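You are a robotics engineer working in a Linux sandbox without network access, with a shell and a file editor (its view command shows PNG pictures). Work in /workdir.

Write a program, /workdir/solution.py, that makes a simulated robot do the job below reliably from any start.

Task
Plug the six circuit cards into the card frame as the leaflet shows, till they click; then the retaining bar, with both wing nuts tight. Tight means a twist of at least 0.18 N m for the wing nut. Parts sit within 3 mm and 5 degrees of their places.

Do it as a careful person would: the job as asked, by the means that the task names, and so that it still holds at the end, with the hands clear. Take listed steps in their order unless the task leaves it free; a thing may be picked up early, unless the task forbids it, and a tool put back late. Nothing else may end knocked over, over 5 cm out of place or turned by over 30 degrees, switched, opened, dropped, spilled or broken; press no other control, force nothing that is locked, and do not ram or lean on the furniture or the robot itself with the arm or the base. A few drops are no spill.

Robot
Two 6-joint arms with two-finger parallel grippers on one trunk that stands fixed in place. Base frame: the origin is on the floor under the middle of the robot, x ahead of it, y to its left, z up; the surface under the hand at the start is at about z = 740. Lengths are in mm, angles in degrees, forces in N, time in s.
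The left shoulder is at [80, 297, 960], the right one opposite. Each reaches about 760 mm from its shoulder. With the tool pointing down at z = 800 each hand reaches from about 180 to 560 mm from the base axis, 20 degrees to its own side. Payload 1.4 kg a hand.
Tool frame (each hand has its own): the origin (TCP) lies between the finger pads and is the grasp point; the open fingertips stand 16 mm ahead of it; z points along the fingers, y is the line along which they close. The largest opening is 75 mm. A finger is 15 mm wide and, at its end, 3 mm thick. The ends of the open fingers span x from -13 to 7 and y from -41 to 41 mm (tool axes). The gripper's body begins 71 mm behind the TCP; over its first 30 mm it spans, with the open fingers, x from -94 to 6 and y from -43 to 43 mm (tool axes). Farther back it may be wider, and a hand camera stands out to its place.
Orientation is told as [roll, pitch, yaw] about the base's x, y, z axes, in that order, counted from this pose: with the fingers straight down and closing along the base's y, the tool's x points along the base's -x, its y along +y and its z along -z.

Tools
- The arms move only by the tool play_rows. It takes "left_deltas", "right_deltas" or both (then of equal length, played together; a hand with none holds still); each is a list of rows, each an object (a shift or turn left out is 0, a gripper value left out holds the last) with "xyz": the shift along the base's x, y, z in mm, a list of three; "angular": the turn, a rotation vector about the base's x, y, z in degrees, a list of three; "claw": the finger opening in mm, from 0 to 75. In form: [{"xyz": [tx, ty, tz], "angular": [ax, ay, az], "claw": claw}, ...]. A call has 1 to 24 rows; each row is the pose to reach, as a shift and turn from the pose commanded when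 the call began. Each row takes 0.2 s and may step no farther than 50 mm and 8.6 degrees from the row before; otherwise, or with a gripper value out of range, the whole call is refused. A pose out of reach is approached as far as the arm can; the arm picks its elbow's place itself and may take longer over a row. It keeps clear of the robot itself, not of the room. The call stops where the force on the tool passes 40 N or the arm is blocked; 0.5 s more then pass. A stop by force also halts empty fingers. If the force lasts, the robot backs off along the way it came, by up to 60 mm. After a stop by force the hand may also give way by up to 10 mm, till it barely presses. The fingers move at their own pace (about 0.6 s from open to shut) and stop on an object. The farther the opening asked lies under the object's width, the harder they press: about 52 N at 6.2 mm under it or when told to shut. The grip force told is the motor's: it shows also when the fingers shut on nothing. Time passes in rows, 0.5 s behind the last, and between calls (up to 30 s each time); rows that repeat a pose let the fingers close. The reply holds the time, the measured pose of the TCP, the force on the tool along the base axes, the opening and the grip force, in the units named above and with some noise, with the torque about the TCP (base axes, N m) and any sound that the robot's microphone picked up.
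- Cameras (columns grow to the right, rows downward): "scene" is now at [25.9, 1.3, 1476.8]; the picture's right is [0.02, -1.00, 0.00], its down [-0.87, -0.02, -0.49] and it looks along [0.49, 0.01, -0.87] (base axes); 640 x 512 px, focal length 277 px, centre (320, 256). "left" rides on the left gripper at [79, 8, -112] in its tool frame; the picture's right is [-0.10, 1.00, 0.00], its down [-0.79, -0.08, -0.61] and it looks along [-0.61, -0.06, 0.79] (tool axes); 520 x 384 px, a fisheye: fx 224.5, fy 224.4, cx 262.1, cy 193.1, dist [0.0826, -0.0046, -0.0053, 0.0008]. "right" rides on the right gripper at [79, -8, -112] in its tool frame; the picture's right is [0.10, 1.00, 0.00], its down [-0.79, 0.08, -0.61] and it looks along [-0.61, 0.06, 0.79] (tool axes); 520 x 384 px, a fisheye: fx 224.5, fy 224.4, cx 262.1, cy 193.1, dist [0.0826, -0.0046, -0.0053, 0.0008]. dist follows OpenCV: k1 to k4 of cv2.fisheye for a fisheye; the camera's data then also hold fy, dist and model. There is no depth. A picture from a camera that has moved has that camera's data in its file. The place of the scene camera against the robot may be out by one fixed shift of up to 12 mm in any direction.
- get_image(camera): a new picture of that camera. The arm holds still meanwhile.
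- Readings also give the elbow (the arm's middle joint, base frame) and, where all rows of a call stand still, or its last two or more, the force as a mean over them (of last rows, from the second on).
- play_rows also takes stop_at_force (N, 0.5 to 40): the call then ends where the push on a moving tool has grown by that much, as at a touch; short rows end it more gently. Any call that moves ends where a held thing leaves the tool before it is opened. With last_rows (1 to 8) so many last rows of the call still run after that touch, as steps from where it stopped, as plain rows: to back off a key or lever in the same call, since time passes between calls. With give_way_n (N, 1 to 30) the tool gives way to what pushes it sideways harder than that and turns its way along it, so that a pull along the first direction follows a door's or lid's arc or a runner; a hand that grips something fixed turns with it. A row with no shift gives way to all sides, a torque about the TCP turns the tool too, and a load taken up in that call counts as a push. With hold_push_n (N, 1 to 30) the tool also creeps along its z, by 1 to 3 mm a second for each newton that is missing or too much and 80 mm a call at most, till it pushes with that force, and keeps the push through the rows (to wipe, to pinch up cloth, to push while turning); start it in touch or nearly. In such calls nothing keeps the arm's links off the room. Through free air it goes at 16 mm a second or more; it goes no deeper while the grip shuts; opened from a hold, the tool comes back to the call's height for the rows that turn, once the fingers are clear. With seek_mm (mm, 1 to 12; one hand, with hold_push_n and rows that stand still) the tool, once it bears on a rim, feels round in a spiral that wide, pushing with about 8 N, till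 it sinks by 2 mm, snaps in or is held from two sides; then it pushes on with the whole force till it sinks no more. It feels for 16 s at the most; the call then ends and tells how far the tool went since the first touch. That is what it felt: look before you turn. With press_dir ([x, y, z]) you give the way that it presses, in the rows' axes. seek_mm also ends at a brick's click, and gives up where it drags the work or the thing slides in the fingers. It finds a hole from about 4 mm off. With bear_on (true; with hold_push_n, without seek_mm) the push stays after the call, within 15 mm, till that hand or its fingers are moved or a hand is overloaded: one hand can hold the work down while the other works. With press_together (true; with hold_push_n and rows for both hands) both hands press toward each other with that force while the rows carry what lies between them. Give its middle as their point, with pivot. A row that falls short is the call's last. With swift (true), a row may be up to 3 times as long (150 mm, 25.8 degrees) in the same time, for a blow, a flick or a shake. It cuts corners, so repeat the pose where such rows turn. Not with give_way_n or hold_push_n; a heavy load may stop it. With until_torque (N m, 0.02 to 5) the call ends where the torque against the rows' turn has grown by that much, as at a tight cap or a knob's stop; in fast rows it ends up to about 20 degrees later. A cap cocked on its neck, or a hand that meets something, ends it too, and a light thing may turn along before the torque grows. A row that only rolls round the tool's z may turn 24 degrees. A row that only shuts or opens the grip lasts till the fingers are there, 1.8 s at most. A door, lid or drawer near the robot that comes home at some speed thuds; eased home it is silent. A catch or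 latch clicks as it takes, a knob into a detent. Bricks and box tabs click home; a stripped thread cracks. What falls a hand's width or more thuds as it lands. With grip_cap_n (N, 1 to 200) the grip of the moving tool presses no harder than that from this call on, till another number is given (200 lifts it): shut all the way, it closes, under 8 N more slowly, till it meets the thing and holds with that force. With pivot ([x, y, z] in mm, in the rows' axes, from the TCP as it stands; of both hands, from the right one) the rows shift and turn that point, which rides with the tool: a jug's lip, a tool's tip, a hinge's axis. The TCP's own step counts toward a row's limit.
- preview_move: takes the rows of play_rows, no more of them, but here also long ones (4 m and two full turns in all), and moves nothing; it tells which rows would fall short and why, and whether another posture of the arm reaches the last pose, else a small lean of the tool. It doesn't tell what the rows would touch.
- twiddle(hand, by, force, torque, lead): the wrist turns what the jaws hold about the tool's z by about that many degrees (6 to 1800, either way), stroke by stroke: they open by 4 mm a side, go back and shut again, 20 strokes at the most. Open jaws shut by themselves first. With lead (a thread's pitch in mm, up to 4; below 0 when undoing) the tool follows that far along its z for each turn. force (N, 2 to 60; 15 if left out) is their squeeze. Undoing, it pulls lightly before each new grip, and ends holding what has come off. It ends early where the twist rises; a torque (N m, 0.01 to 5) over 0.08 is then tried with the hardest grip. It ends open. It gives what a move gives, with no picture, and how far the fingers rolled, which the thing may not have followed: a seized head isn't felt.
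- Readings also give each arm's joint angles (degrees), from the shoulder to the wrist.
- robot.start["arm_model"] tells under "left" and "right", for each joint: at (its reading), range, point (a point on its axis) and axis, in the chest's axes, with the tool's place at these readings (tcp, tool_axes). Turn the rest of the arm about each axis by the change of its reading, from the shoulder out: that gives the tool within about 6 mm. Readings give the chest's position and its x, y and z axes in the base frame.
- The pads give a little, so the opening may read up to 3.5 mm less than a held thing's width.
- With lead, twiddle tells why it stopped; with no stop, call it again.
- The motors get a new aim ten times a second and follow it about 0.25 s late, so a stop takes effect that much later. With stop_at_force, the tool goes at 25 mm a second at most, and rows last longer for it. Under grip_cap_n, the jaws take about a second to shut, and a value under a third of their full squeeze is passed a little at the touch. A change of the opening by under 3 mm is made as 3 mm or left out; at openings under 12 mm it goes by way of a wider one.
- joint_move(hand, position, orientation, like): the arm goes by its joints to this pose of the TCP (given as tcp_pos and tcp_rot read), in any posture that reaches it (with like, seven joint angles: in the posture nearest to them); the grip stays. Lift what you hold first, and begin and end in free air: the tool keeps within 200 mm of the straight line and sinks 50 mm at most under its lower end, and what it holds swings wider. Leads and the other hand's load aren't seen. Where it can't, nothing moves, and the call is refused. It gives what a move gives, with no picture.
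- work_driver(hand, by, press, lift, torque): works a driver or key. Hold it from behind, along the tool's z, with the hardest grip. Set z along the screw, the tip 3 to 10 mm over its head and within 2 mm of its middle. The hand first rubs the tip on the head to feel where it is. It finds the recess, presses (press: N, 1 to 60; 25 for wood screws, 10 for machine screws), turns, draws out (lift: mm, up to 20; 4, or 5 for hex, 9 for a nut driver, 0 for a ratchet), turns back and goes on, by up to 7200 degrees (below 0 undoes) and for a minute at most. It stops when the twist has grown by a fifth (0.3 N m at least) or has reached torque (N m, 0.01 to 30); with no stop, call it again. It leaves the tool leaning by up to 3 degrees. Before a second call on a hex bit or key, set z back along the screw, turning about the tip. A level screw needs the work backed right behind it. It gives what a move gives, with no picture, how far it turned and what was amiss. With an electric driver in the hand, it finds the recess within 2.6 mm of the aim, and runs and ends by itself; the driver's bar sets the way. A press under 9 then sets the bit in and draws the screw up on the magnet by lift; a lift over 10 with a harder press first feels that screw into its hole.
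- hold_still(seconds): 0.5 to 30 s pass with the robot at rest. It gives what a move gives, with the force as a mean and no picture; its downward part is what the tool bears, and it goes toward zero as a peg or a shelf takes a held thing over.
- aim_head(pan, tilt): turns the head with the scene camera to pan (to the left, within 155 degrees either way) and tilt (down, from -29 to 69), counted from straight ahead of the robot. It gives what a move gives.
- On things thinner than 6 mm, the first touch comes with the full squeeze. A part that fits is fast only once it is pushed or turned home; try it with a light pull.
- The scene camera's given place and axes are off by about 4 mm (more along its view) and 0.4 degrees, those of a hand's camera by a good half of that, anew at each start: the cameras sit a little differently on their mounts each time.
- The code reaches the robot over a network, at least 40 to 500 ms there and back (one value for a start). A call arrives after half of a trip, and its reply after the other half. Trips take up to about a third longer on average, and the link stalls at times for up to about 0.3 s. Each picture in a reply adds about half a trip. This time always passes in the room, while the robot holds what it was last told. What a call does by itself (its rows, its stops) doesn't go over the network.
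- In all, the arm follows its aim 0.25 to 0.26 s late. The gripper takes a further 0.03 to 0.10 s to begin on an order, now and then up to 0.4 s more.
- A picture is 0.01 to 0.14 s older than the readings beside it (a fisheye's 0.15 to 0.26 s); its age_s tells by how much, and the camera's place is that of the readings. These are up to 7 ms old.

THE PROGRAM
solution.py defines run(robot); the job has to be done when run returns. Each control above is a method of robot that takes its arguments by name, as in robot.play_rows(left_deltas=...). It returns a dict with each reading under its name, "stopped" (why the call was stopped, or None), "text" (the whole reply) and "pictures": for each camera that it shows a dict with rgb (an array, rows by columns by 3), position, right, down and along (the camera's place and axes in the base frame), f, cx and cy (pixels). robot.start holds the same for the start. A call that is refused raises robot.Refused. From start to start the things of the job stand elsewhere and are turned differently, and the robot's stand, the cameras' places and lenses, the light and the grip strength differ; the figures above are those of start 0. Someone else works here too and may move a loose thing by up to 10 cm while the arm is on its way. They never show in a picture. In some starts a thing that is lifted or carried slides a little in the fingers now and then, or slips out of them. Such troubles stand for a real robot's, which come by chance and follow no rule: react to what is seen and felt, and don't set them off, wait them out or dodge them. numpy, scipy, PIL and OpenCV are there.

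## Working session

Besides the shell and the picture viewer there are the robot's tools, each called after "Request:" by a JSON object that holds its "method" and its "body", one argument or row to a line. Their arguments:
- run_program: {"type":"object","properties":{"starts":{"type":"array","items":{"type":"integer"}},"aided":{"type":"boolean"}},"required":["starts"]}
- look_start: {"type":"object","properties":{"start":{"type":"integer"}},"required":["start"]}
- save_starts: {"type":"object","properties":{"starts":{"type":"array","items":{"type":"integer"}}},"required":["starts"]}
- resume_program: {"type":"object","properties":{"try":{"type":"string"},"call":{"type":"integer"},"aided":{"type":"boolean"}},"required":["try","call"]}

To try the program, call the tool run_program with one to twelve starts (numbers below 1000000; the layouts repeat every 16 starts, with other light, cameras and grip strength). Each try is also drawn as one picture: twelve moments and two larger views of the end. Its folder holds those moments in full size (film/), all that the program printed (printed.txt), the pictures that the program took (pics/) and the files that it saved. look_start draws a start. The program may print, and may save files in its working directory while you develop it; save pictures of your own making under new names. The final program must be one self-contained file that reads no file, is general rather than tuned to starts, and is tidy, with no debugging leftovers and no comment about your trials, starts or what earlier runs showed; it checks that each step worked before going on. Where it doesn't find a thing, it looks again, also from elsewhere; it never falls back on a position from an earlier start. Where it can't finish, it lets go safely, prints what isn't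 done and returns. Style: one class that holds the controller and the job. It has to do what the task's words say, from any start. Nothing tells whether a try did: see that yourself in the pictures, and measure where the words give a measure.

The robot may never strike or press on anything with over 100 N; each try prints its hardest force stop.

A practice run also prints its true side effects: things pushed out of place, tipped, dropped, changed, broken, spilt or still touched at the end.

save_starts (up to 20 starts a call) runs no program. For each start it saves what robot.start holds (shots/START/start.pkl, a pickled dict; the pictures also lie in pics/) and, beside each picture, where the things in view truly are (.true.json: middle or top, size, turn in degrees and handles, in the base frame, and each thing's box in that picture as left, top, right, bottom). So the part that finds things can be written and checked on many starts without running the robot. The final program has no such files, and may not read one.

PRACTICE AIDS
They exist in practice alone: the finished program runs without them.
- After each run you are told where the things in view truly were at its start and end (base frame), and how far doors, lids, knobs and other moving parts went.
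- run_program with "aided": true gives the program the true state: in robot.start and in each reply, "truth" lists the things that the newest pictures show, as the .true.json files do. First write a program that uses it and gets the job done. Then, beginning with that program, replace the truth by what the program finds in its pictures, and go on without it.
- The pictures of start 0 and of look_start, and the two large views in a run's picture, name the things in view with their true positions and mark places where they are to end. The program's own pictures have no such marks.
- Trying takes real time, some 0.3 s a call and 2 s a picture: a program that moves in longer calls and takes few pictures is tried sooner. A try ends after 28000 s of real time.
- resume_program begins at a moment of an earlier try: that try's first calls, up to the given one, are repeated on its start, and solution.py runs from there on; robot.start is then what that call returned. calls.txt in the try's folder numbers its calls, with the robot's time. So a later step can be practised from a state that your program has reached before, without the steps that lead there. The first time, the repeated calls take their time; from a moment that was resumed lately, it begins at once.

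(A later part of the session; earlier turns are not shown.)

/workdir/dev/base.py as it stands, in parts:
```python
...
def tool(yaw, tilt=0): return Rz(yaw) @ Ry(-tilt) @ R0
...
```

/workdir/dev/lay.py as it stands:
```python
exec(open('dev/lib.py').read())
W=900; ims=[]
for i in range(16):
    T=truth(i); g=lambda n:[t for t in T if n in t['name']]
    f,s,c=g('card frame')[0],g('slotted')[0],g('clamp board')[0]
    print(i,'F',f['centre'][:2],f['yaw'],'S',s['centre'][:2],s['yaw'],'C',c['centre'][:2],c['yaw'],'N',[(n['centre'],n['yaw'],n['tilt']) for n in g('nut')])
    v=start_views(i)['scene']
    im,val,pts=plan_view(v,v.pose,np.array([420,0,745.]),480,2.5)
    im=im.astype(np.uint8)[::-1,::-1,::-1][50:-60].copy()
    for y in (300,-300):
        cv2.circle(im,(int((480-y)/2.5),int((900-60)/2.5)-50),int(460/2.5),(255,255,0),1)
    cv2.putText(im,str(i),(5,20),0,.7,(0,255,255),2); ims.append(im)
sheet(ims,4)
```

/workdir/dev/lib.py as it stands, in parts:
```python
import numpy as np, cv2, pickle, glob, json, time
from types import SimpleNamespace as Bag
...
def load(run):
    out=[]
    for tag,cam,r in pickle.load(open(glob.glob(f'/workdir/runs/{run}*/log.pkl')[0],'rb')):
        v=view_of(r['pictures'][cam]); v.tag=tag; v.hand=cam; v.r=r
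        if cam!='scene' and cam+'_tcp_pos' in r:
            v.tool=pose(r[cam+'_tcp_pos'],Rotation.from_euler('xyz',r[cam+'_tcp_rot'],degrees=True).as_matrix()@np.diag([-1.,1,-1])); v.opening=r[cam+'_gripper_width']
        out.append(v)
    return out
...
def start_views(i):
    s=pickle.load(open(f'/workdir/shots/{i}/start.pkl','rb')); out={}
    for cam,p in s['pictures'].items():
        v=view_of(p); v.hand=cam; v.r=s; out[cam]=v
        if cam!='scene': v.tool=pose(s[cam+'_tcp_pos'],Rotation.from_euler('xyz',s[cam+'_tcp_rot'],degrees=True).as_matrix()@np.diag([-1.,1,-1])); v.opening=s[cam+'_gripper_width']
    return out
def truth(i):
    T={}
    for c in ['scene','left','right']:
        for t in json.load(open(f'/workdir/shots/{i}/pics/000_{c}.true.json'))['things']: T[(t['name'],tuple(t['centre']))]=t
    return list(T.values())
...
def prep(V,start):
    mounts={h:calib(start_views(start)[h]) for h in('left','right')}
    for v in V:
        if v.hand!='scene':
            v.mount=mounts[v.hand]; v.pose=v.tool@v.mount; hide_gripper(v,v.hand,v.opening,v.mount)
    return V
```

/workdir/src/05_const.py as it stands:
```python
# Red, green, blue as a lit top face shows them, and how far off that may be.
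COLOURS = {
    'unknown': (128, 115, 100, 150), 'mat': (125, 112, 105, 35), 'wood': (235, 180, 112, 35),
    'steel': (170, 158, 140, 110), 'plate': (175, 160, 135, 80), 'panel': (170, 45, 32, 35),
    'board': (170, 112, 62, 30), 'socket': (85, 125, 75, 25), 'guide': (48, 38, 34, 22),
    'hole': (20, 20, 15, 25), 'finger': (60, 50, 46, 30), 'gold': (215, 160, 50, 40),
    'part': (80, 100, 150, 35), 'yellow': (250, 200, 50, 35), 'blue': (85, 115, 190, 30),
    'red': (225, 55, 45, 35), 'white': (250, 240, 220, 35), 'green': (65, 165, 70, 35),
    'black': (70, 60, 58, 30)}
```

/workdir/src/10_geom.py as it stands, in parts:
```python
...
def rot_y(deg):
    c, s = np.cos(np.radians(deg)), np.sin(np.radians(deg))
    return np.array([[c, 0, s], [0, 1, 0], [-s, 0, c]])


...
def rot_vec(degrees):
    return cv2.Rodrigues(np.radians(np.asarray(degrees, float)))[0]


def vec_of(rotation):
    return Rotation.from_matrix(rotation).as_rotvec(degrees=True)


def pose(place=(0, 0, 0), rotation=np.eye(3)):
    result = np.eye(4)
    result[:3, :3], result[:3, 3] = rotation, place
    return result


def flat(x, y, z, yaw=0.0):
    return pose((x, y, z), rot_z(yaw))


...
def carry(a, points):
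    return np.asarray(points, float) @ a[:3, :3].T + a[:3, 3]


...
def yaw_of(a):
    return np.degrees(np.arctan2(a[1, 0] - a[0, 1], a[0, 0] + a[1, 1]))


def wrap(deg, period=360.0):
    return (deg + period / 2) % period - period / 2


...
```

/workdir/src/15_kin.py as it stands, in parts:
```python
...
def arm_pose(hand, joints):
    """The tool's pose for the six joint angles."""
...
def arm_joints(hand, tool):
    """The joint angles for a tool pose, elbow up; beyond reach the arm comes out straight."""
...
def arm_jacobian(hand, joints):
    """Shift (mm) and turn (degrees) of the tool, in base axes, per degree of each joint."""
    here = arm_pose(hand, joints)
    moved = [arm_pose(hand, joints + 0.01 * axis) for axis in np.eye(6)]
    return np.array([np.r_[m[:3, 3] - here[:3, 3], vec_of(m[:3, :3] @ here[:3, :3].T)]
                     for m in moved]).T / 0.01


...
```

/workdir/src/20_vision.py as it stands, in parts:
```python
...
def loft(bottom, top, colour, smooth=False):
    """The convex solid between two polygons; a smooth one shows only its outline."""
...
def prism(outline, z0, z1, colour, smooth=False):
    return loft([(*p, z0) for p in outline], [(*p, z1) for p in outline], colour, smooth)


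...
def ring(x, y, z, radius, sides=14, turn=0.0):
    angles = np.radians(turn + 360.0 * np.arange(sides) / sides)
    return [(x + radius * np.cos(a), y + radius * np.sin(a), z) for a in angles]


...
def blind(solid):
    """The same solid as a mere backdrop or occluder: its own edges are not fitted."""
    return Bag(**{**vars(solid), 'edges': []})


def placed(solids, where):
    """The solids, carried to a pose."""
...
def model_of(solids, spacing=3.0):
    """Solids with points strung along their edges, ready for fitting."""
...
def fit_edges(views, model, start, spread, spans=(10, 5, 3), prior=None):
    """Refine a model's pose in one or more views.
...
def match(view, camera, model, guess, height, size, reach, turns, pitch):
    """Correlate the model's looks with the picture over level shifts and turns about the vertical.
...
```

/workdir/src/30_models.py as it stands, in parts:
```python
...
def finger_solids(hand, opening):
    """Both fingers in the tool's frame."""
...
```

View /workdir/tmp/m.png

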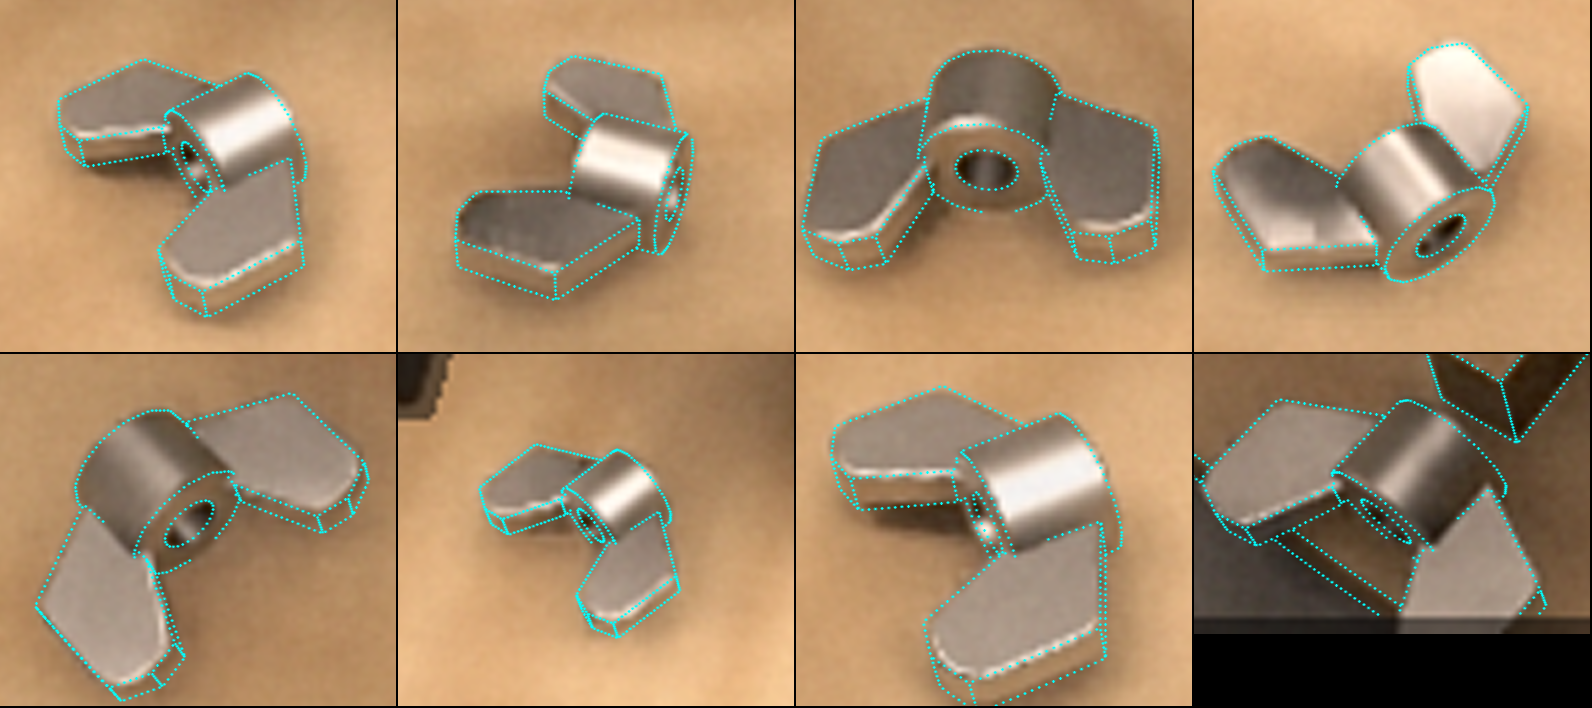

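```bash
cd /workdir; sed -i "s/g=lambda n:\[t for t in T if n in t\['name'\]\]/g=lambda n:[t for t in T if n in t['name']] or [dict(centre=[0,0,0],yaw=0,tilt=0)]/" dev/lay.py; python3 dev/lay.py | sed 's/\.0//g' | tail -5
```

```text
11 F [527, -30] -9 S [0, 0] 0 C [521, -316] -84 N [([491, -387, 756], -146, 90), ([518, -237, 756], -97, 90)]
12 F [365, -87] -23 S [382, 156] -92 C [394, -337] -94 N [([292, -419, 750], -163, 66), ([368, -346, 756], -55, 90)]
13 F [469, 80] -27 S [497, 307] -90 C [471, -207] -92 N [([419, -221, 756], 14, 90), ([512, -221, 756], 126, 90)]
14 F [469, -125] -9 S [476, 101] -94 C [479, -345] -95 N [([497, -424, 756], -111, 90), ([548, -392, 756], 27, 90)]
15 F [427, 31] -70 S [434, 292] -91 C [448, -249] -87 N [([350, -173, 756], 168, 90), ([306, -308, 756], 59, 90)]
```

View /workdir/tmp/m.png

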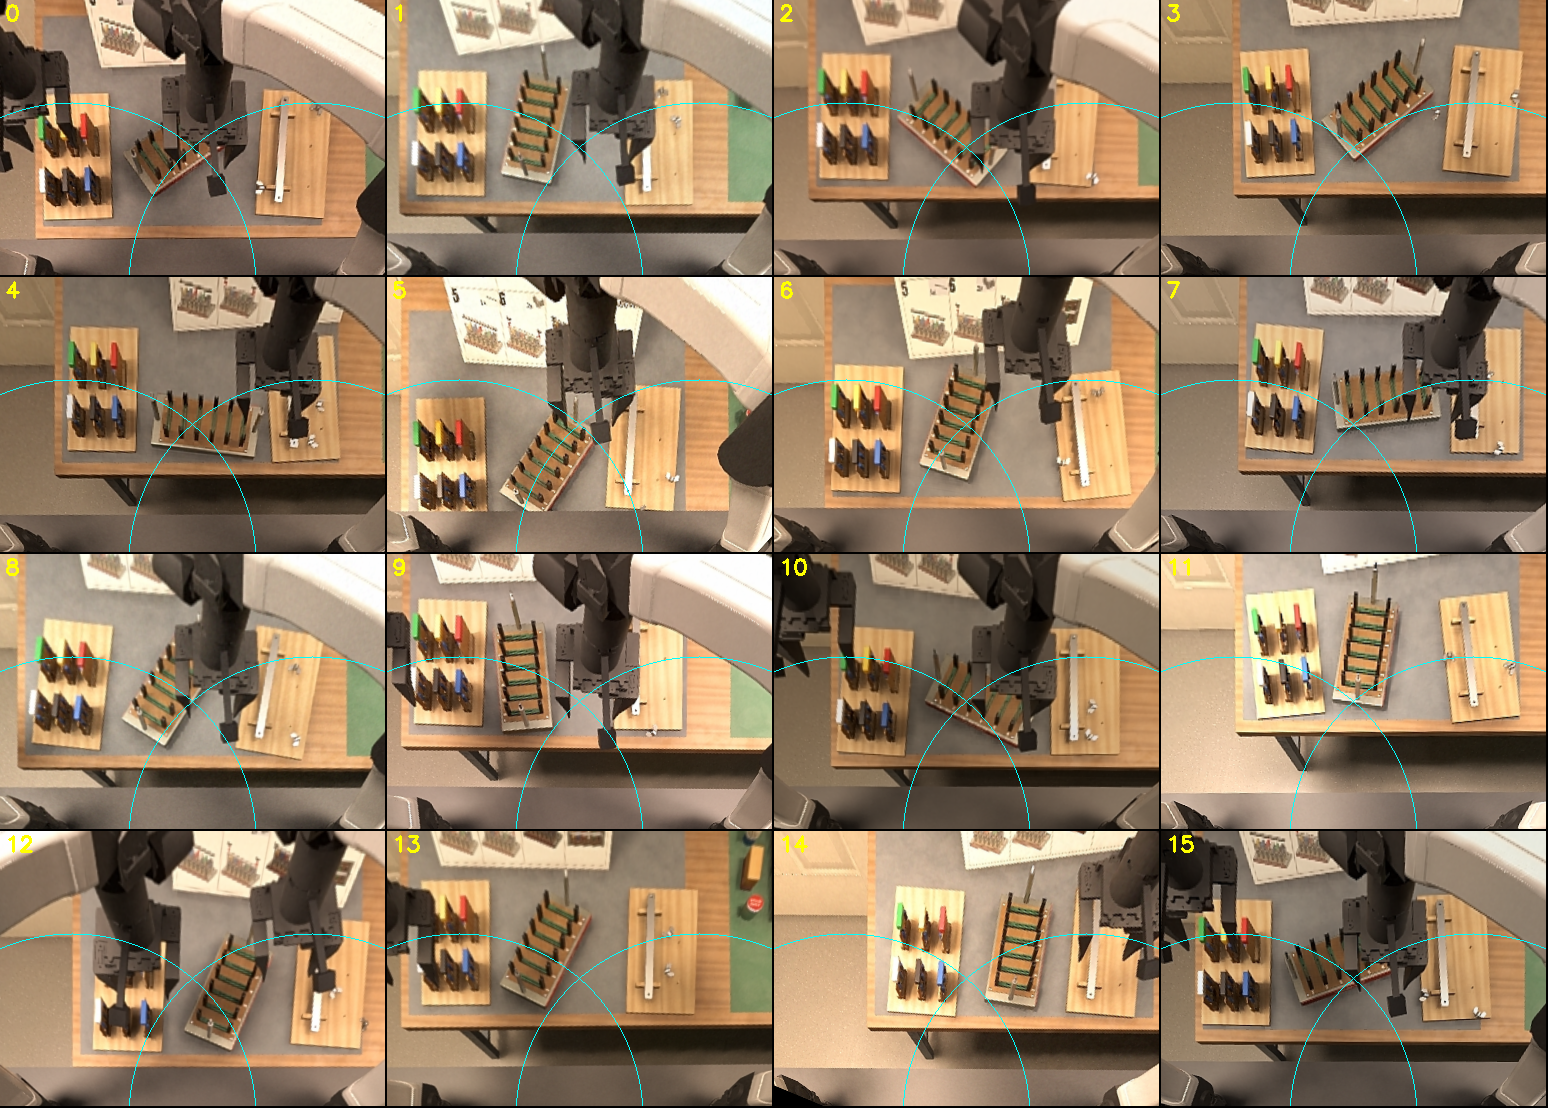

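```bash
cd /workdir; cat dev/e5.py; cat >> src/30_models.py <<'E'


def frame_solids():
    """The card frame: x runs from slot 1 to slot 6, the red panel faces -y."""
    def level(xs, ys, z):
        return [(xs[i], ys[j], z) for i, j in ((0, 0), (1, 0), (1, 1), (0, 1))]

    solids = [blind(box((-150, 150), (-85, 85), (-1, 0), 'mat')),
              box((-127.2, 127.2), (-60.6, 60.5), (4, 27.6), 'plate'),
              box((-126.5, 126.5), (-61.4, -60.6), (4.5, 27), 'panel'),
              box((-107.8, 107.8), (-55.9, 55.9), (27.6, 30.7), 'board')]
    for x in SLOTS:
        solids += [box((x - 5, x + 5), (-34, 34), (30.7, 38.7), 'socket'),
                   box((x - 1.44, x + 1.44), (-34.2, 16.6), (38.6, 38.72), 'hole')]
        for s in (-1, 1):
            ys = (34 * s, 43 * s)
            solids += [box((x - 4.87, x + 4.87), ys, (30.7, 69.9), 'guide'),
                       loft(level((x - 4.6, x + 4.6), (39.5 * s, 43 * s), 69.9),
                            level((x - 4.6, x + 4.6), (42.8 * s, 43 * s), 73.2), 'guide')]
            solids += [loft(level((x + 1.2 * t, x + 4.87 * t), ys, 69.9),
                            level((x + 4 * t, x + 4.87 * t), ys, GUIDE_TOP), 'guide') for t in (-1, 1)]
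    for x in STUDS:
        solids += [loft(ring(x, 0, 27.6, 6, 6), ring(x, 0, POST_TOP, 6, 6), 'steel'),
                   rod(x, 0, (POST_TOP, STUD_TOP - 2), 2.4, 'steel'),
                   rod(x, 0, (STUD_TOP - 2, STUD_TOP), 2.4, 'steel', 1.4)]
    return solids
E
cat >> src/05_const.py <<'E'

# The frame, from the middle of its foot.
SLOTS = (-90.0, -54.0, -18.0, 18.0, 54.0, 90.0)
STUDS = (-118.0, 118.0)
GUIDE_TOP, POST_TOP, STUD_TOP = 76.2, 109.9, 127.0
E
python3 - <<'E'
exec(open('dev/lib.py').read())
for st in (6,15):
    V=prep(load(f'008_start{st}'),st); M=model_of(frame_solids())
    t=[t for t in truth(st) if t['name']=='card frame'][0]; G=flat(*t['centre'][:2],740,t['yaw'])
    v=V[0]; res=match(v,v.pose,M,G,30,150,30,[-4,-2,0,2,4],2.5); P=res[0][1]; P0=None
    for v in V:
        f=fit_edges([(v,inv(v.pose))],M,P,[10]*3+[3]*3); P=f.pose
        q=arm_joints(v.hand,v.tool); true=G@inv(f.pose)@v.tool; d=arm_joints(v.hand,true)-q
        if P0 is None: P0=d; q0=q; T0=true[:3,3]-v.tool[:3,3]
        print(st,v.tag,'%.2f'%f.quality,q-q0,d-P0,true[:3,3]-v.tool[:3,3]-T0)
E
```

```text
def run(robot):
    b = Base(robot); rng=np.random.default_rng(1); rec=[]
    f = b.thing('frame')[0]; c = np.array(f['centre'])
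    b.jmove('right', [280,-400,980], tool(0))
    h='left'; p=np.array([c[0]-20,c[1]+20,915]); az=np.degrees(np.arctan2(p[1]-300,p[0]-60))
    b.jmove(h, p, tool(az+40,15), hold=2)
    q0=ik(h,*b.cmd[h])
    def to(q,hold,snap=False):
        b.play(h,[fk(h,q)],hold=hold); rec.append((q,ik(h,*b.pose(h)),b.last['time'],b.last[h+'_contact_force'],b.last[h+'_torque']))
        if snap: b.snap(h,len(rec)-1)
    for d in (2,2.1,2.2,2.4,2.4,2.4,2.0,1.7,1.4,1.1,0.8,0.5,0.2,-0.1,-0.4,-0.5,-0.6,-0.6,0,0.5,1.0,1.2,1.4,-2,2,-2,0):
        to(q0+d*np.array([1,1,-1,1,1,1]),0,snap=True)
    # dither about a fixed aim
    for k in range(6):
        q=q0+rng.normal(0,1,6)
        amp=np.array([1,1.2,1.2,1,1,1])
        b.play(h,[fk(h,q+amp*a) for a in (1,-.9,.8,-.7,.6,-.5,.4,-.3,.2,0)]); rec.append((q,ik(h,*b.pose(h)),b.last['time'],b.last[h+'_contact_force'],b.last[h+'_torque']))
    r=b.move(h,[600,100,1000],tool(0)); print(r['text']); print([k for k in r if not k.startswith(('left','right'))])
    print(robot.preview_move(left_deltas=[dict(xyz=[300,0,0])]))
    b.save(); pickle.dump(rec,open('rec.pkl','wb'))
6 0 0.77 [0. 0. 0. 0. 0. 0.] [0. 0. 0. 0. 0. 0.] [0. 0. 0.]
6 1 0.78 [ 0.01  0.02 -0.01 -0.01  0.    0.01] [ 0.06 -0.02  0.02 -0.02  0.05  0.05] [-0.19 -0.23  0.08]
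6 2 0.78 [ 0.13  0.62 -0.9   0.88  0.36  0.33] [ 0.02  0.03 -0.03  0.04  0.01  0.08] [-0.08 -0.13 -0.08]
6 3 0.78 [ 0.35  0.64 -0.96  0.94  0.38  0.45] [-0.   -0.04  0.12 -0.11 -0.03 -0.  ] [-0.08 -0.01 -0.25]
6 4 0.77 [ 0.36  0.62 -0.93  0.93  0.38  0.46] [-0.   -0.    0.06 -0.08 -0.03 -0.02] [ 0.01 -0.09 -0.24]
6 5 0.78 [ 0.37  0.64 -0.96  0.95  0.39  0.47] [-0.01 -0.03  0.11 -0.11 -0.03 -0.02] [-0.01 -0.02 -0.24]
6 6 0.78 [ 0.25  0.64 -0.96  0.92  0.37  0.35] [ 0.12 -0.03  0.1  -0.07  0.    0.11] [-0.63 -0.65 -0.23]
6 7 0.77 [ 0.01  0.63 -0.9   0.79  0.28  0.3 ] [ 0.36  0.02 -0.04  0.05  0.09  0.13] [-1.59 -1.83  0.  ]
6 8 0.78 [-0.22  0.62 -0.72  0.61  0.12  0.17] [ 0.32 -0.01  0.12 -0.09  0.08  0.12] [-1.49 -1.56 -0.45]
6 9 0.77 [-0.49  0.48 -0.31  0.18  0.11 -0.32] [ 0.39  0.1  -0.13  0.13  0.1   0.22] [-1.68 -2.06 -0.1 ]
6 10 0.77 [-0.77  0.12  0.38 -0.29 -0.2  -0.42] [0.35 0.03 0.01 0.04 0.13 0.08] [-1.57 -1.5  -0.26]
6 11 0.78 [-0.93  0.11  0.42 -0.3  -0.17 -0.67] [ 0.35  0.07 -0.11  0.12  0.09  0.13] [-1.53 -1.75 -0.06]
6 12 0.78 [-1.42 -0.02  0.39 -0.31 -0.97 -1.18] [ 0.5   0.09 -0.06  0.06  0.36  0.11] [-1.66 -1.95 -0.35]
6 13 0.78 [-1.69 -0.52  0.82 -0.87 -1.1  -1.26] [ 0.43  0.07 -0.07  0.1   0.24  0.09] [-1.65 -1.84 -0.14]
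6 14 0.76 [-2.   -0.82  1.03 -0.98 -1.49 -1.79] [ 0.37 -0.05  0.08 -0.04  0.17  0.03] [-1.5  -1.5  -0.05]
6 15 0.77 [-2.01 -0.83  1.05 -0.99 -1.49 -1.8 ] [ 0.38 -0.05  0.08 -0.04  0.18  0.05] [-1.53 -1.54 -0.04]
6 16 0.77 [-2.12 -0.84  1.08 -1.03 -1.51 -1.9 ] [ 0.38 -0.12  0.18 -0.1   0.2   0.03] [-1.6  -1.4  -0.03]
6 17 0.78 [-2.13 -0.85  1.1  -1.04 -1.52 -1.91] [ 0.39 -0.11  0.17 -0.1   0.22  0.04] [-1.6  -1.47 -0.02]
6 18 0.77 [-1.92 -0.88  1.13 -1.1  -1.43 -1.82] [ 0.18 -0.08  0.14 -0.04  0.14 -0.06] [-0.89 -0.37 -0.1 ]
6 19 0.77 [-1.76 -0.87  1.11 -1.02 -1.34 -1.75] [-0.   -0.09  0.15 -0.12  0.06 -0.08] [ 0.07  0.32 -0.09]
6 20 0.77 [-1.16 -0.81  0.86 -0.68 -0.71 -1.05] [ 0.02 -0.07  0.06 -0.03  0.03 -0.05] [-0.12  0.08  0.2 ]
6 21 0.78 [-1.05 -0.82  0.9  -0.77 -0.79 -1.05] [ 0.11 -0.08  0.06  0.02  0.19  0.11] [-0.36 -0.05  0.3 ]
6 22 0.78 [-0.69 -0.66  0.61 -0.38 -0.17 -0.45] [ 0.12 -0.08  0.08 -0.01  0.08  0.09] [-0.64 -0.35  0.17]
6 23 0.78 [-3.69 -2.43  3.04 -3.08 -3.19 -3.49] [ 0.42  0.03 -0.07  0.15  0.34  0.04] [-1.55 -1.36  0.03]
6 24 0.78 [-0.26 -0.54  0.56 -0.26  0.21 -0.38] [ 0.12  0.02 -0.07  0.06  0.04  0.05] [-0.44 -0.61  0.16]
6 25 0.78 [-3.44 -2.5   3.21 -3.06 -2.84 -3.23] [ 0.43 -0.12  0.07  0.03  0.3   0.07] [-1.71 -1.41  0.4 ]
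6 26 0.78 [-2.13 -2.22  1.86 -1.68 -1.61 -1.92] [-0.11 -0.29  0.25 -0.17 -0.15 -0.08] [0.06 0.57 0.84]
15 0 0.76 [0. 0. 0. 0. 0. 0.] [0. 0. 0. 0. 0. 0.] [0. 0. 0.]
15 1 0.76 [ 0.02  0.19 -0.12  0.06 -0.   -0.05] [-0.03 -0.02  0.1  -0.08 -0.03  0.02] [ 0.02  0.18 -0.27]
15 2 0.76 [ 0.24  0.36 -0.42  0.38  0.37  0.01] [-0.04 -0.05  0.15 -0.13 -0.03 -0.04] [ 0.05  0.28 -0.28]
15 3 0.75 [ 0.29  0.37 -0.36  0.3   0.36 -0.05] [-0.06 -0.03  0.07 -0.05 -0.05 -0.01] [ 0.12  0.26 -0.  ]
15 4 0.76 [ 0.3   0.38 -0.39  0.32  0.36 -0.03] [-0.04 -0.    0.01 -0.01 -0.02  0.02] [0.1  0.15 0.01]
15 5 0.76 [ 0.31  0.4  -0.41  0.33  0.36 -0.02] [-0.04 -0.01  0.02 -0.01 -0.03  0.03] [0.09 0.14 0.04]
15 6 0.77 [ 0.26  0.41 -0.43  0.32  0.35 -0.08] [ 0.03  0.04 -0.03  0.03 -0.01  0.1 ] [-0.2  -0.27 -0.11]
15 7 0.76 [ 0.12  0.36 -0.37  0.11  0.28 -0.05] [ 0.2  -0.01  0.09 -0.02  0.12  0.11] [-0.94 -0.8  -0.29]
15 8 0.76 [-0.08  0.4  -0.25 -0.12  0.04 -0.17] [ 0.32 -0.07  0.27 -0.21  0.15  0.13] [-1.42 -1.47 -0.73]
15 9 0.76 [-0.27  0.36 -0.18 -0.17  0.03 -0.25] [ 0.38  0.06  0.07 -0.06  0.18  0.15] [-1.45 -1.88 -0.68]
15 10 0.77 [-0.5   0.41 -0.17 -0.22 -0.12 -0.29] [ 0.39 -0.01  0.17 -0.12  0.21  0.15] [-1.6  -1.77 -0.7 ]
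15 11 0.77 [-1.05  0.33  0.27 -0.67 -0.66 -0.94] [ 0.23 -0.03  0.23 -0.19 -0.03 -0.03] [-1.33 -1.24 -0.91]
15 12 0.77 [-1.3  -0.07  0.94 -1.21 -0.83 -1.03] [ 0.2   0.05  0.13 -0.13 -0.08  0.  ] [-1.17 -1.33 -1.11]
15 13 0.76 [-1.52 -0.48  1.43 -1.7  -1.15 -1.52] [ 0.23  0.1   0.01 -0.01 -0.02  0.07] [-1.19 -1.4  -0.97]
15 14 0.76 [-1.91 -0.65  1.34 -1.65 -1.4  -1.63] [ 0.2   0.06  0.07 -0.07 -0.09 -0.02] [-1.22 -1.33 -0.99]
15 15 0.76 [-2.04 -0.86  1.66 -2.01 -1.7  -2.  ] [ 0.16  0.01  0.23 -0.19 -0.14 -0.06] [-1.26 -1.08 -1.35]
15 16 0.77 [-2.11 -0.86  1.7  -2.06 -1.71 -2.06] [ 0.2  -0.04  0.23 -0.15 -0.1  -0.04] [-1.47 -1.18 -1.  ]
15 17 0.76 [-2.11 -0.86  1.7  -2.06 -1.71 -2.06] [ 0.18 -0.04  0.23 -0.14 -0.12 -0.05] [-1.43 -1.07 -0.99]
15 18 0.77 [-1.84 -0.96  1.79 -2.05 -1.56 -2.  ] [-0.08  0.07  0.06 -0.05 -0.2  -0.09] [-0.2   0.17 -1.  ]
15 19 0.77 [-1.62 -1.02  1.5  -1.37 -1.47 -1.63] [-0.1   0.07 -0.03 -0.05 -0.12  0.  ] [ 0.4   0.18 -0.54]
15 20 0.77 [-1.05 -1.    1.54 -1.45 -0.87 -1.09] [-0.12  0.05 -0.05  0.13 -0.17  0.  ] [-0.06  0.52 -0.26]
15 21 0.77 [-0.89 -0.71  0.83 -0.94 -0.77 -0.91] [-0.01 -0.02  0.13 -0.12 -0.17 -0.05] [-0.36 -0.22 -0.56]
15 22 0.77 [-0.6  -0.61  0.88 -1.05 -0.41 -0.91] [-0.06 -0.03  0.08 -0.01 -0.06  0.01] [-0.12  0.39 -0.19]
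15 23 0.77 [-3.29 -2.15  3.24 -3.42 -2.98 -3.27] [ 0.19  0.16 -0.05  0.08 -0.06  0.07] [-1.16 -1.16 -1.31]
15 24 0.75 [ 0.19 -0.3   0.68 -0.68  0.26 -0.06] [ 0.03  0.01  0.06 -0.05 -0.02 -0.02] [-0.2  -0.18 -0.28]
15 25 0.76 [-3.31 -2.22  3.36 -3.35 -2.82 -3.28] [ 0.15  0.16 -0.09  0.11 -0.06  0.03] [-0.98 -0.98 -1.11]
15 26 0.77 [-2.06 -2.13  2.78 -2.55 -1.75 -2.32] [ 0.05 -0.01  0.05 -0.02 -0.14 -0.05] [-0.57 -0.54 -0.32]
```

```bash
cd /workdir; sed -n 1,23p runs/008_start6/printed.txt | cut -c1-420; sed -n 10,16p runs/008_start15/printed.txt | cut -c1-200; python3 - <<'E'
import pickle
s=pickle.load(open('shots/0/start.pkl','rb')); print(s['arm_model']['left']); print({k:(v if k!='rgb' else 0) for k,v in s['pictures']['left'].items()}); print(list(s))
E
```

```text
time: 54.9
left_tcp_pos: [457.6, 53.6, 960.4]
left_tcp_rot: [0.0, -10.1, -1.1]
left_contact_force: [0.0, 0.8, 0.1]
left_torque: [0.02, -0.03, 0.04]
left_gripper_width: 74.9
left_grasp_force: 0.0
left_joint angles: [30.9, 53.4, 0.0, 30.0, 87.8, 95.1, 29.5]
left_elbow: [259.0, 180.9, 1117.0]
left hand out of reach, approached as far as the arm can: row 4 (row 4: joint 4 at its end (1 is at the shoulder); short by 27.0 mm and 2.0 degrees)
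right_tcp_pos: [279.3, -400.3, 977.8]
right_tcp_rot: [-0.2, 0.5, 0.1]
right_contact_force: [0.6, -0.9, 0.3]
right_torque: [-0.02, -0.03, 0.03]
right_gripper_width: 74.9
right_grasp_force: 0.0
right_joint angles: [-20.6, 2.5, 0.0, 102.7, 75.2, 90.3, -20.7]
right_elbow: [89.0, -311.0, 1223.9]
left joints allow a turn about the tool's z of: [0.0, -90.0]
chest position: [-0.1, 0.3, 959.9]
chest axes: [[1.0, 0.0, 0.0], [0.0, 1.0, 0.0], [0.0, 0.0, 1.0]]
head pan, tilt: [-9.3, 68.8]
['stopped', 'text', 'time', 'chest position', 'chest axes', 'head pan, tilt', 'truth', 'pictures']
left hand out of reach, approached as far as the arm can: row 3 (row 3: joint 4 at its end (1 is at the shoulder); short by 16.0 mm and 1.0 degrees)
right_tcp_pos: [279.3, -400.6, 978.9]
right_tcp_rot: [-0.2, 0.3, 0.0]
right_contact_force: [1.3, -0.7, 0.2]
right_torque: [-0.03, 0.06, -0.04]
right_gripper_width: 75.1
right_grasp_force: 0.1
{'at': [9.79, 4.48, 0.0, 101.55, 73.91, 90.15, 9.76], 'range': [[-148.0, 173.0], [-88.0, 118.0], [0.0, 0.0], [2.0, 175.0], [-88.0, 88.0], [2.0, 178.0], [-118.0, 118.0]], 'point': [[60.0, 300.0, -40.9], [79.7, 296.6, 0.0], [79.7, 296.6, 0.0], [100.0, 293.1, 263.2], [348.4, 250.2, 253.2], [387.4, 243.5, 179.2], [348.5, 250.3, 143.9]], 'axis': [[0.0, 0.0, -1.0], [0.1701, 0.9854, 0.0], [0.0, 0.0, 0.0], [0.1701, 0.9854, 0.0], [0.1701, 0.9854, 0.0], [0.9854, -0.1701, 0.001], [-0.0014, -0.0024, 1.0]], 'slides': [False, False, False, False, False, False, False], 'tcp': [304.7, 250.6, 12.8], 'tool_axes': [[-1.0, 0.0006, -0.0014], [0.0006, 1.0, 0.0024], [0.0014, 0.0024, -1.0]]}
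{'position': array([ 225.4,  257.6, 1084.6]), 'right': array([0.0986, 0.9952, 0.0024]), 'down': array([ 0.7859, -0.0793,  0.6133]), 'along': array([ 0.6105, -0.0586, -0.7899]), 'f': 224.5, 'cx': 262.1, 'cy': 193.1, 'fy': 224.4, 'dist': array([ 0.0826, -0.0046, -0.0053,  0.0008]), 'model': 'fisheye', 'age_s': 0.224, 'rgb': 0}
['stopped', 'text', 'time', 'left_tcp_pos', 'left_tcp_rot', 'left_contact_force', 'left_torque', 'left_gripper_width', 'left_grasp_force', 'left_joint angles', 'left_elbow', 'right_tcp_pos', 'right_tcp_rot', 'right_contact_force', 'right_torque', 'right_gripper_width', 'right_grasp_force', 'right_joint angles', 'right_elbow', 'chest position', 'chest axes', 'head pan, tilt', 'pictures', 'arm_model']
```

```bash
cd /workdir; ls runs/007_start0 runs/007_start0/film; python3 - <<'E'
import cv2,glob,numpy as np
f=sorted(glob.glob('runs/007_start0/film/*.png')); print(cv2.imread(f[0]).shape)
cv2.imwrite('tmp/m.png',np.hstack([cv2.imread(f[i]) for i in (3,5)]))
E
```

```text
runs/007_start0:
calls.txt
film
film.png
log.pkl
pics
printed.txt
solution.py

runs/007_start0/film:
00_0s.png
01_12s.png
02_24s.png
03_31s.png
04_41s.png
05_53s.png
06_65s.png
07_79s.png
08_93s.png
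09_100s.png
10_113s.png
11_121s.png
(400, 640, 3)
```

View /workdir/tmp/m.png

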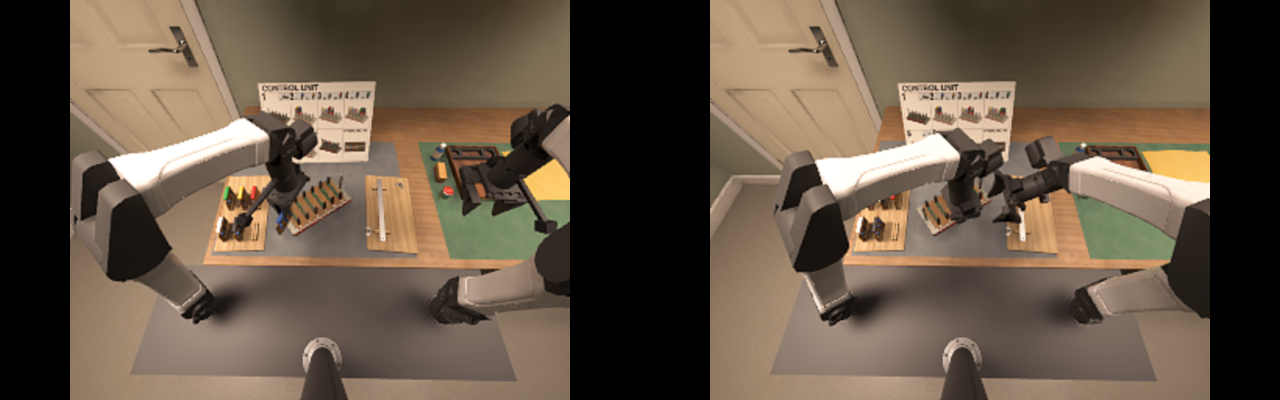

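```bash
cd /workdir; cat > src/00_head.py <<'E'
"""Plugs six circuit cards into the card frame, lays the retaining bar on and tightens the wing nuts.

The arms are soft and their readings are off, so every step is steered by fitting solid models
of the things to the hand cameras' pictures. Poses are 4 x 4 matrices in millimetres; angles
are in degrees.
"""
from itertools import product
from types import SimpleNamespace as Bag

import cv2
import numpy as np
from numpy.linalg import norm
from scipy.ndimage import median_filter
from scipy.optimize import linear_sum_assignment
from scipy.spatial.transform import Rotation

E
cat > src/04_const.py <<'E'
# The robot.
SIDE = {'left': 1, 'right': -1}
DOWN = np.diag([-1.0, 1.0, -1.0])
FINGERTIP = 15.1
JOINT_LOW = np.array([-146.0, -86.0, 22.0, -86.0, 10.0, -116.0])
JOINT_HIGH = np.array([170.0, 116.0, 170.0, 86.0, 170.0, 116.0])
JOINT_STIFFNESS = np.array([80.0, 80.0, 80.0, 10.0, 10.0, 10.0])   # N m per radian
JOINT_FRICTION = np.array([0.28, 0.65, 0.7, 0.45, 0.4, 0.4])       # degrees that a joint trails
JOINT_BACKLASH = np.array([0.15, 0.0, 0.0, 0.0, 0.05, 0.05])
JOINT_SAG = np.array([0.0, 0.09, 0.16, 0.5, 0.1, 0.0])             # degrees per N m
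JOINT_PLAY = np.array([0.15, 0.12, 0.15, 0.18, 0.18, 0.15])

# Where each arm's errors and each large thing's place lie in the filter's state.
STATE = {'left': np.arange(24), 'right': np.arange(24, 48), 'frame': np.arange(48, 51),
         'card board': np.arange(51, 54), 'clamp board': np.arange(54, 57)}
LANDMARKS = ('frame', 'card board', 'clamp board')

E
cat > src/05_const.py <<'E'
# Red, green, blue as a lit top face shows them, and how far off that may be.
COLOURS = {
    'unknown': (128, 115, 100, 150), 'mat': (125, 112, 105, 35), 'wood': (235, 180, 112, 35),
    'strip': (205, 152, 98, 40), 'steel': (160, 147, 130, 110), 'plate': (175, 160, 135, 80),
    'panel': (170, 45, 32, 35), 'board': (170, 112, 62, 30), 'socket': (85, 125, 75, 25),
    'guide': (48, 38, 34, 22), 'hole': (20, 20, 15, 25), 'finger': (60, 50, 46, 30),
    'card': (200, 130, 58, 35), 'gold': (250, 185, 60, 45), 'yellow': (250, 200, 50, 35),
    'blue': (85, 115, 190, 30), 'red': (225, 55, 45, 35), 'white': (250, 240, 220, 35),
    'green': (65, 165, 70, 35), 'black': (70, 60, 58, 45)}

# The leaflet: the handles' colours from slot 1 to slot 6.
LEAFLET = ('yellow', 'blue', 'red', 'white', 'green', 'black')

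# The things, each measured from the middle of its foot.
TABLE, BOARD_TOP = 740.0, 10.0
SLOTS = (-90.0, -54.0, -18.0, 18.0, 54.0, 90.0)
STUDS = (-118.0, 118.0)
SOCKET_TOP, GUIDE_TOP, POST_TOP, STUD_TOP = 38.7, 76.2, 109.9, 127.0
CARD_HOME, CARD_SHOULDER = 30.0, 64.0
HOLDERS = tuple(product((50.0, 0.0, -50.0), (-90.0, 30.0)))
BAR_THICKNESS = 7.0


E
cat >> src/30_models.py <<'E'


def card_solids(colour):
    """A card: its parts face +x, its contact tab lies toward -y."""
    return [box((-0.8, 0.8), (-38, 38), (9, CARD_SHOULDER), 'card'),
            box((-0.8, 0.8), (-32, 15), (0, 9), 'gold'),
            box((-5.8, 5.8), (-25.8, 25.8), (65, 78), colour)]


def board_solids():
    return [blind(box((-110, 110), (-175, 185), (-1, 0), 'mat')),
            box((-85, 85), (-155, 155), (0, BOARD_TOP), 'wood')]


def card_board_solids():
    return board_solids() + [
        box((x + 1.5 * s, x + 9 * s), (y - 33, y + 33), (BOARD_TOP, 25.7), 'strip')
        for x, y in HOLDERS for s in (-1, 1)]


def clamp_board_solids():
    return (board_solids()
            + [box((-65, -5.2), (y - 4.8, y + 4.8), (BOARD_TOP, 22), 'strip') for y in (-90, 90)]
            + [rod(40, y, (BOARD_TOP, 18.3), 1.8, 'strip') for y in (-80, 20)])


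def bar_solids():
    half = [(128, 7), (126, 9), (-126, 9), (-128, 7)]
    return ([prism(half + [(x, -y) for x, y in half[::-1]], 0, BAR_THICKNESS, 'steel')]
            + [rod(x, 0, (BAR_THICKNESS - 0.1, BAR_THICKNESS + 0.02), 2.95, 'hole') for x in STUDS])


def nut_solids():
    """A wing nut: z runs along its thread, x along its wings."""
    wing = ((6, 1.6), (15.9, 6.9), (15.5, 17.4), (11.9, 19), (8.7, 18.2), (5.4, 9.6))
    return ([rod(0, 0, (0, 9.3), 6.4, 'steel'), rod(0, 0, (-0.02, 9.32), 2.85, 'hole')]
            + [loft(*([(s * x, y, z) for x, z in wing] for y in (-2, 2)), 'steel') for s in (-1, 1)])


E
cat > src/35_room.py <<'E'
# ------------------------------------------------------------------ room to move

def block(where, xs, ys, zs):
    """An obstacle: the way into its own frame, and its half sizes."""
    low, high = np.sort([xs, ys, zs]).T
    return inv(where @ pose((low + high) / 2)), (high - low) / 2


def blocks_of(solids, where):
    return [block(where, *np.c_[s.corners.min(0), s.corners.max(0)])
            for s in solids if s.edges and s.colour != 'hole']


def skin(solids, spacing):
    """Points along the edges of solids."""
    return np.vstack([np.linspace(a, b, int(norm(b - a) / spacing) + 2)[:-1]
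                      for solid in solids for a, b, *_ in solid.edges])


def gripper_skin(hand, opening):
    reach = max(opening / 2 + 24, 43)
    body = [box((-94, 6), (-reach, reach), (-101, -71), 'finger'),
            box((-80, -8), (-20, 20), (-230, -71), 'finger'),
            box((-62, -26), (-36, 36), (-230, -71), 'finger'),
            box((-70, -18), (-30, 30), (-72, -71), 'finger'),
            box((-10, 75), (-12, 12), (-150, -125), 'finger')]
    camera = placed([box((-16, 16), (-17, 17), (-28, 3), 'finger')],
                    pose((79, 8 * SIDE[hand], -112), rot_y(-37.7)))
    return np.vstack([skin(finger_solids(hand, opening), 6), skin(body + camera, 12)])


def clearance(points, tool, blocks):
    """The least distance from points that ride with the tool to any obstacle."""
    into = np.array([b[0] for b in blocks]) @ tool
    halves = np.array([b[1] for b in blocks])
    near = norm(np.maximum(np.abs(into[:, :3, 3]) - halves, 0), axis=1) < 260
    if not near.any():
        return 100.0
    beyond = (np.abs(into[near, :3, :3] @ points.T + into[near, :3, 3:])
              - halves[near, :, None])
    deepest = beyond.max(1).min()
    return deepest if deepest < 0 else np.sqrt((np.maximum(beyond, 0) ** 2).sum(1).min())


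E
cat >> src/15_kin.py <<'E'


def weight_torques(hand, joints):
    """Roughly what the arm's own weight asks of each joint, in N m."""
    def energy(angles):
        elbow = rot_y(angles[1]) @ (0, 0, 264)
        wrist = elbow + rot_y(angles[1] + angles[2] - 90) @ (245, 0, 60)
        gripper = carry(arm_pose(hand, angles), (-35, 0, -110))
        return 9.81e-3 * (1.2 * elbow[2] + 0.95 * wrist[2] + 0.95 * gripper[2])

    here = energy(joints)
    return np.array([here - energy(joints + 0.01 * axis) for axis in np.eye(6)]) / np.radians(0.01)


def yielding(hand, joints, force):
    """How far the joints' aims must lead for the tool to exert a force (N, base axes)."""
    lever = np.degrees(arm_jacobian(hand, joints)[:3]) / 1000
    return np.degrees(lever.T @ force / JOINT_STIFFNESS)


def shifted(a, shift):
    return pose(a[:3, 3] + shift, a[:3, :3])


def raised(a, height):
    return shifted(a, (0, 0, height))


def turned(a, degrees, pivot):
    """A pose turned by a rotation vector about a point."""
    return pose(pivot) @ pose(rotation=rot_vec(degrees)) @ pose(-np.asarray(pivot)) @ a


def between(a, b, share):
    turn = rot_vec(share * vec_of(b[:3, :3] @ a[:3, :3].T))
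    return pose(a[:3, 3] + share * (b[:3, 3] - a[:3, 3]), turn @ a[:3, :3])


def gap(a, b):
    """Distance and angle between two poses."""
    return norm(b[:3, 3] - a[:3, 3]), norm(vec_of(b[:3, :3] @ a[:3, :3].T))


def bearing_of(hand, place):
    return np.degrees(np.arctan2(place[1] - 300 * SIDE[hand], place[0] - 60))


def range_of(hand, place):
    return np.hypot(place[..., 0] - 60, place[..., 1] - 300 * SIDE[hand])

E
sed -i 's/import numpy as np, cv2, pickle, glob, json, time/import numpy as np, cv2, pickle, glob, json, time, sys/' dev/lib.py
cat > dev/s1.py <<'E'
exec(open('dev/lib.py').read())
FR=model_of(frame_solids())
CB=model_of(card_board_solids()+[s for x,y in HOLDERS for s in placed(card_solids('unknown'),flat(x,y,10))])
KB=model_of(clamp_board_solids()+placed(bar_solids(),flat(-35,0,22,90)))
for i in range(16):
    v=start_views(i)['scene']; T=truth(i); out=[]; t0=time.time()
    for M,n,y,h in((FR,'card frame',0,30),(CB,'slotted',230,10),(KB,'clamp board',-250,10)):
        t=[t for t in T if n in t['name']]
        r=match(v,v.pose,M,flat(430,y,740),h,190,200,range(0,360,12),5)
        P=r[0][1]
        r=[match(v,v.pose,M,P@flat(0,0,0,f),h,190,25,range(-9,10,3),3.5)[0] for f in(0,180)]
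        r.sort(key=lambda x:-x[0])
        if t: out.append('%.2f/%.2f %s %4.0f'%(r[0][0],r[1][0],(r[0][1][:2,3]-t[0]['centre'][:2]).round(),wrap(yaw_of(r[0][1])-t[0]['yaw'])))
    print(i,' | '.join(out),round(time.time()-t0,1))
E
python3 dev/s1.py
```

```text
0 0.46/0.37 [-8. -4.]    1 | 0.47/0.13 [-70.  -8.] -179 | 0.61/0.42 [-5. -3.]    1 1.6
1 0.74/0.69 [2. 4.]    0 | 0.59/0.18 [3. 1.]    1 | 0.47/0.41 [ 28. -74.]    3 1.5
2 0.63/0.62 [-7. -3.] -178 | 0.57/0.18 [-11.  -4.]    1 | 0.38/0.37 [-48. -66.] -175 1.5
3 0.79/0.76 [2. 3.]   -1 | 0.46/0.16 [2. 0.]   -0 | 0.68/0.52 [4. 4.]    0 1.6
4 0.70/0.53 [-7.  2.]   -2 | 0.58/0.21 [-8. -4.]    1 | 0.41/0.36 [   2. -112.]   -6 1.6
5 0.77/0.74 [1. 1.]    0 | 0.51/0.23 [-1. -6.]    2 | 0.56/0.44 [0. 2.]    1 1.6
6 0.74/0.71 [6. 5.]    0 | 0.50/0.20 [8. 4.]   -1 | 0.44/0.40 [-18. -69.]  177 1.6
7 0.71/0.51 [ -2. -10.]   -1 | 0.53/0.16 [  2. -12.]   -1 | 0.42/0.36 [   8. -114.]    7 1.6
8 0.54/0.49 [  4. -11.]   -1 | 0.61/0.16 [  2. -12.]    0 | 0.40/0.35 [ -5. -86.]    7 1.6
9 0.70/0.68 [ 3. -4.]    1 | 0.56/0.14 [ 6. -3.]   -1 | 0.29/0.27 [-126.  -72.]   90 1.6
10 0.57/0.51 [ 8. -9.]   -2 | 0.48/0.22 [  7. -11.]   -2 | 0.43/0.28 [  6. -12.]   -1 1.5
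11 0.77/0.76 [-7.  0.]   -0 | 0.56/0.37 [-4.  1.]   -0 1.5
12 0.75/0.74 [ 0. -3.]   -1 | 0.37/0.13 [-74. -24.]  158 | 0.45/0.44 [  -2. -110.]    4 1.5
13 0.77/0.74 [1. 2.]    0 | 0.56/0.21 [-2.  0.]    0 | 0.47/0.29 [0. 2.]   -1 1.5
14 0.82/0.81 [-4. -2.]    0 | 0.36/0.23 [-4. -6.]   -2 | 0.32/0.30 [-124.  -72.]  -85 1.6
15 0.63/0.48 [12. -1.]    1 | 0.46/0.17 [11. -4.]    1 | 0.49/0.40 [12. -6.]   -3 1.6
```

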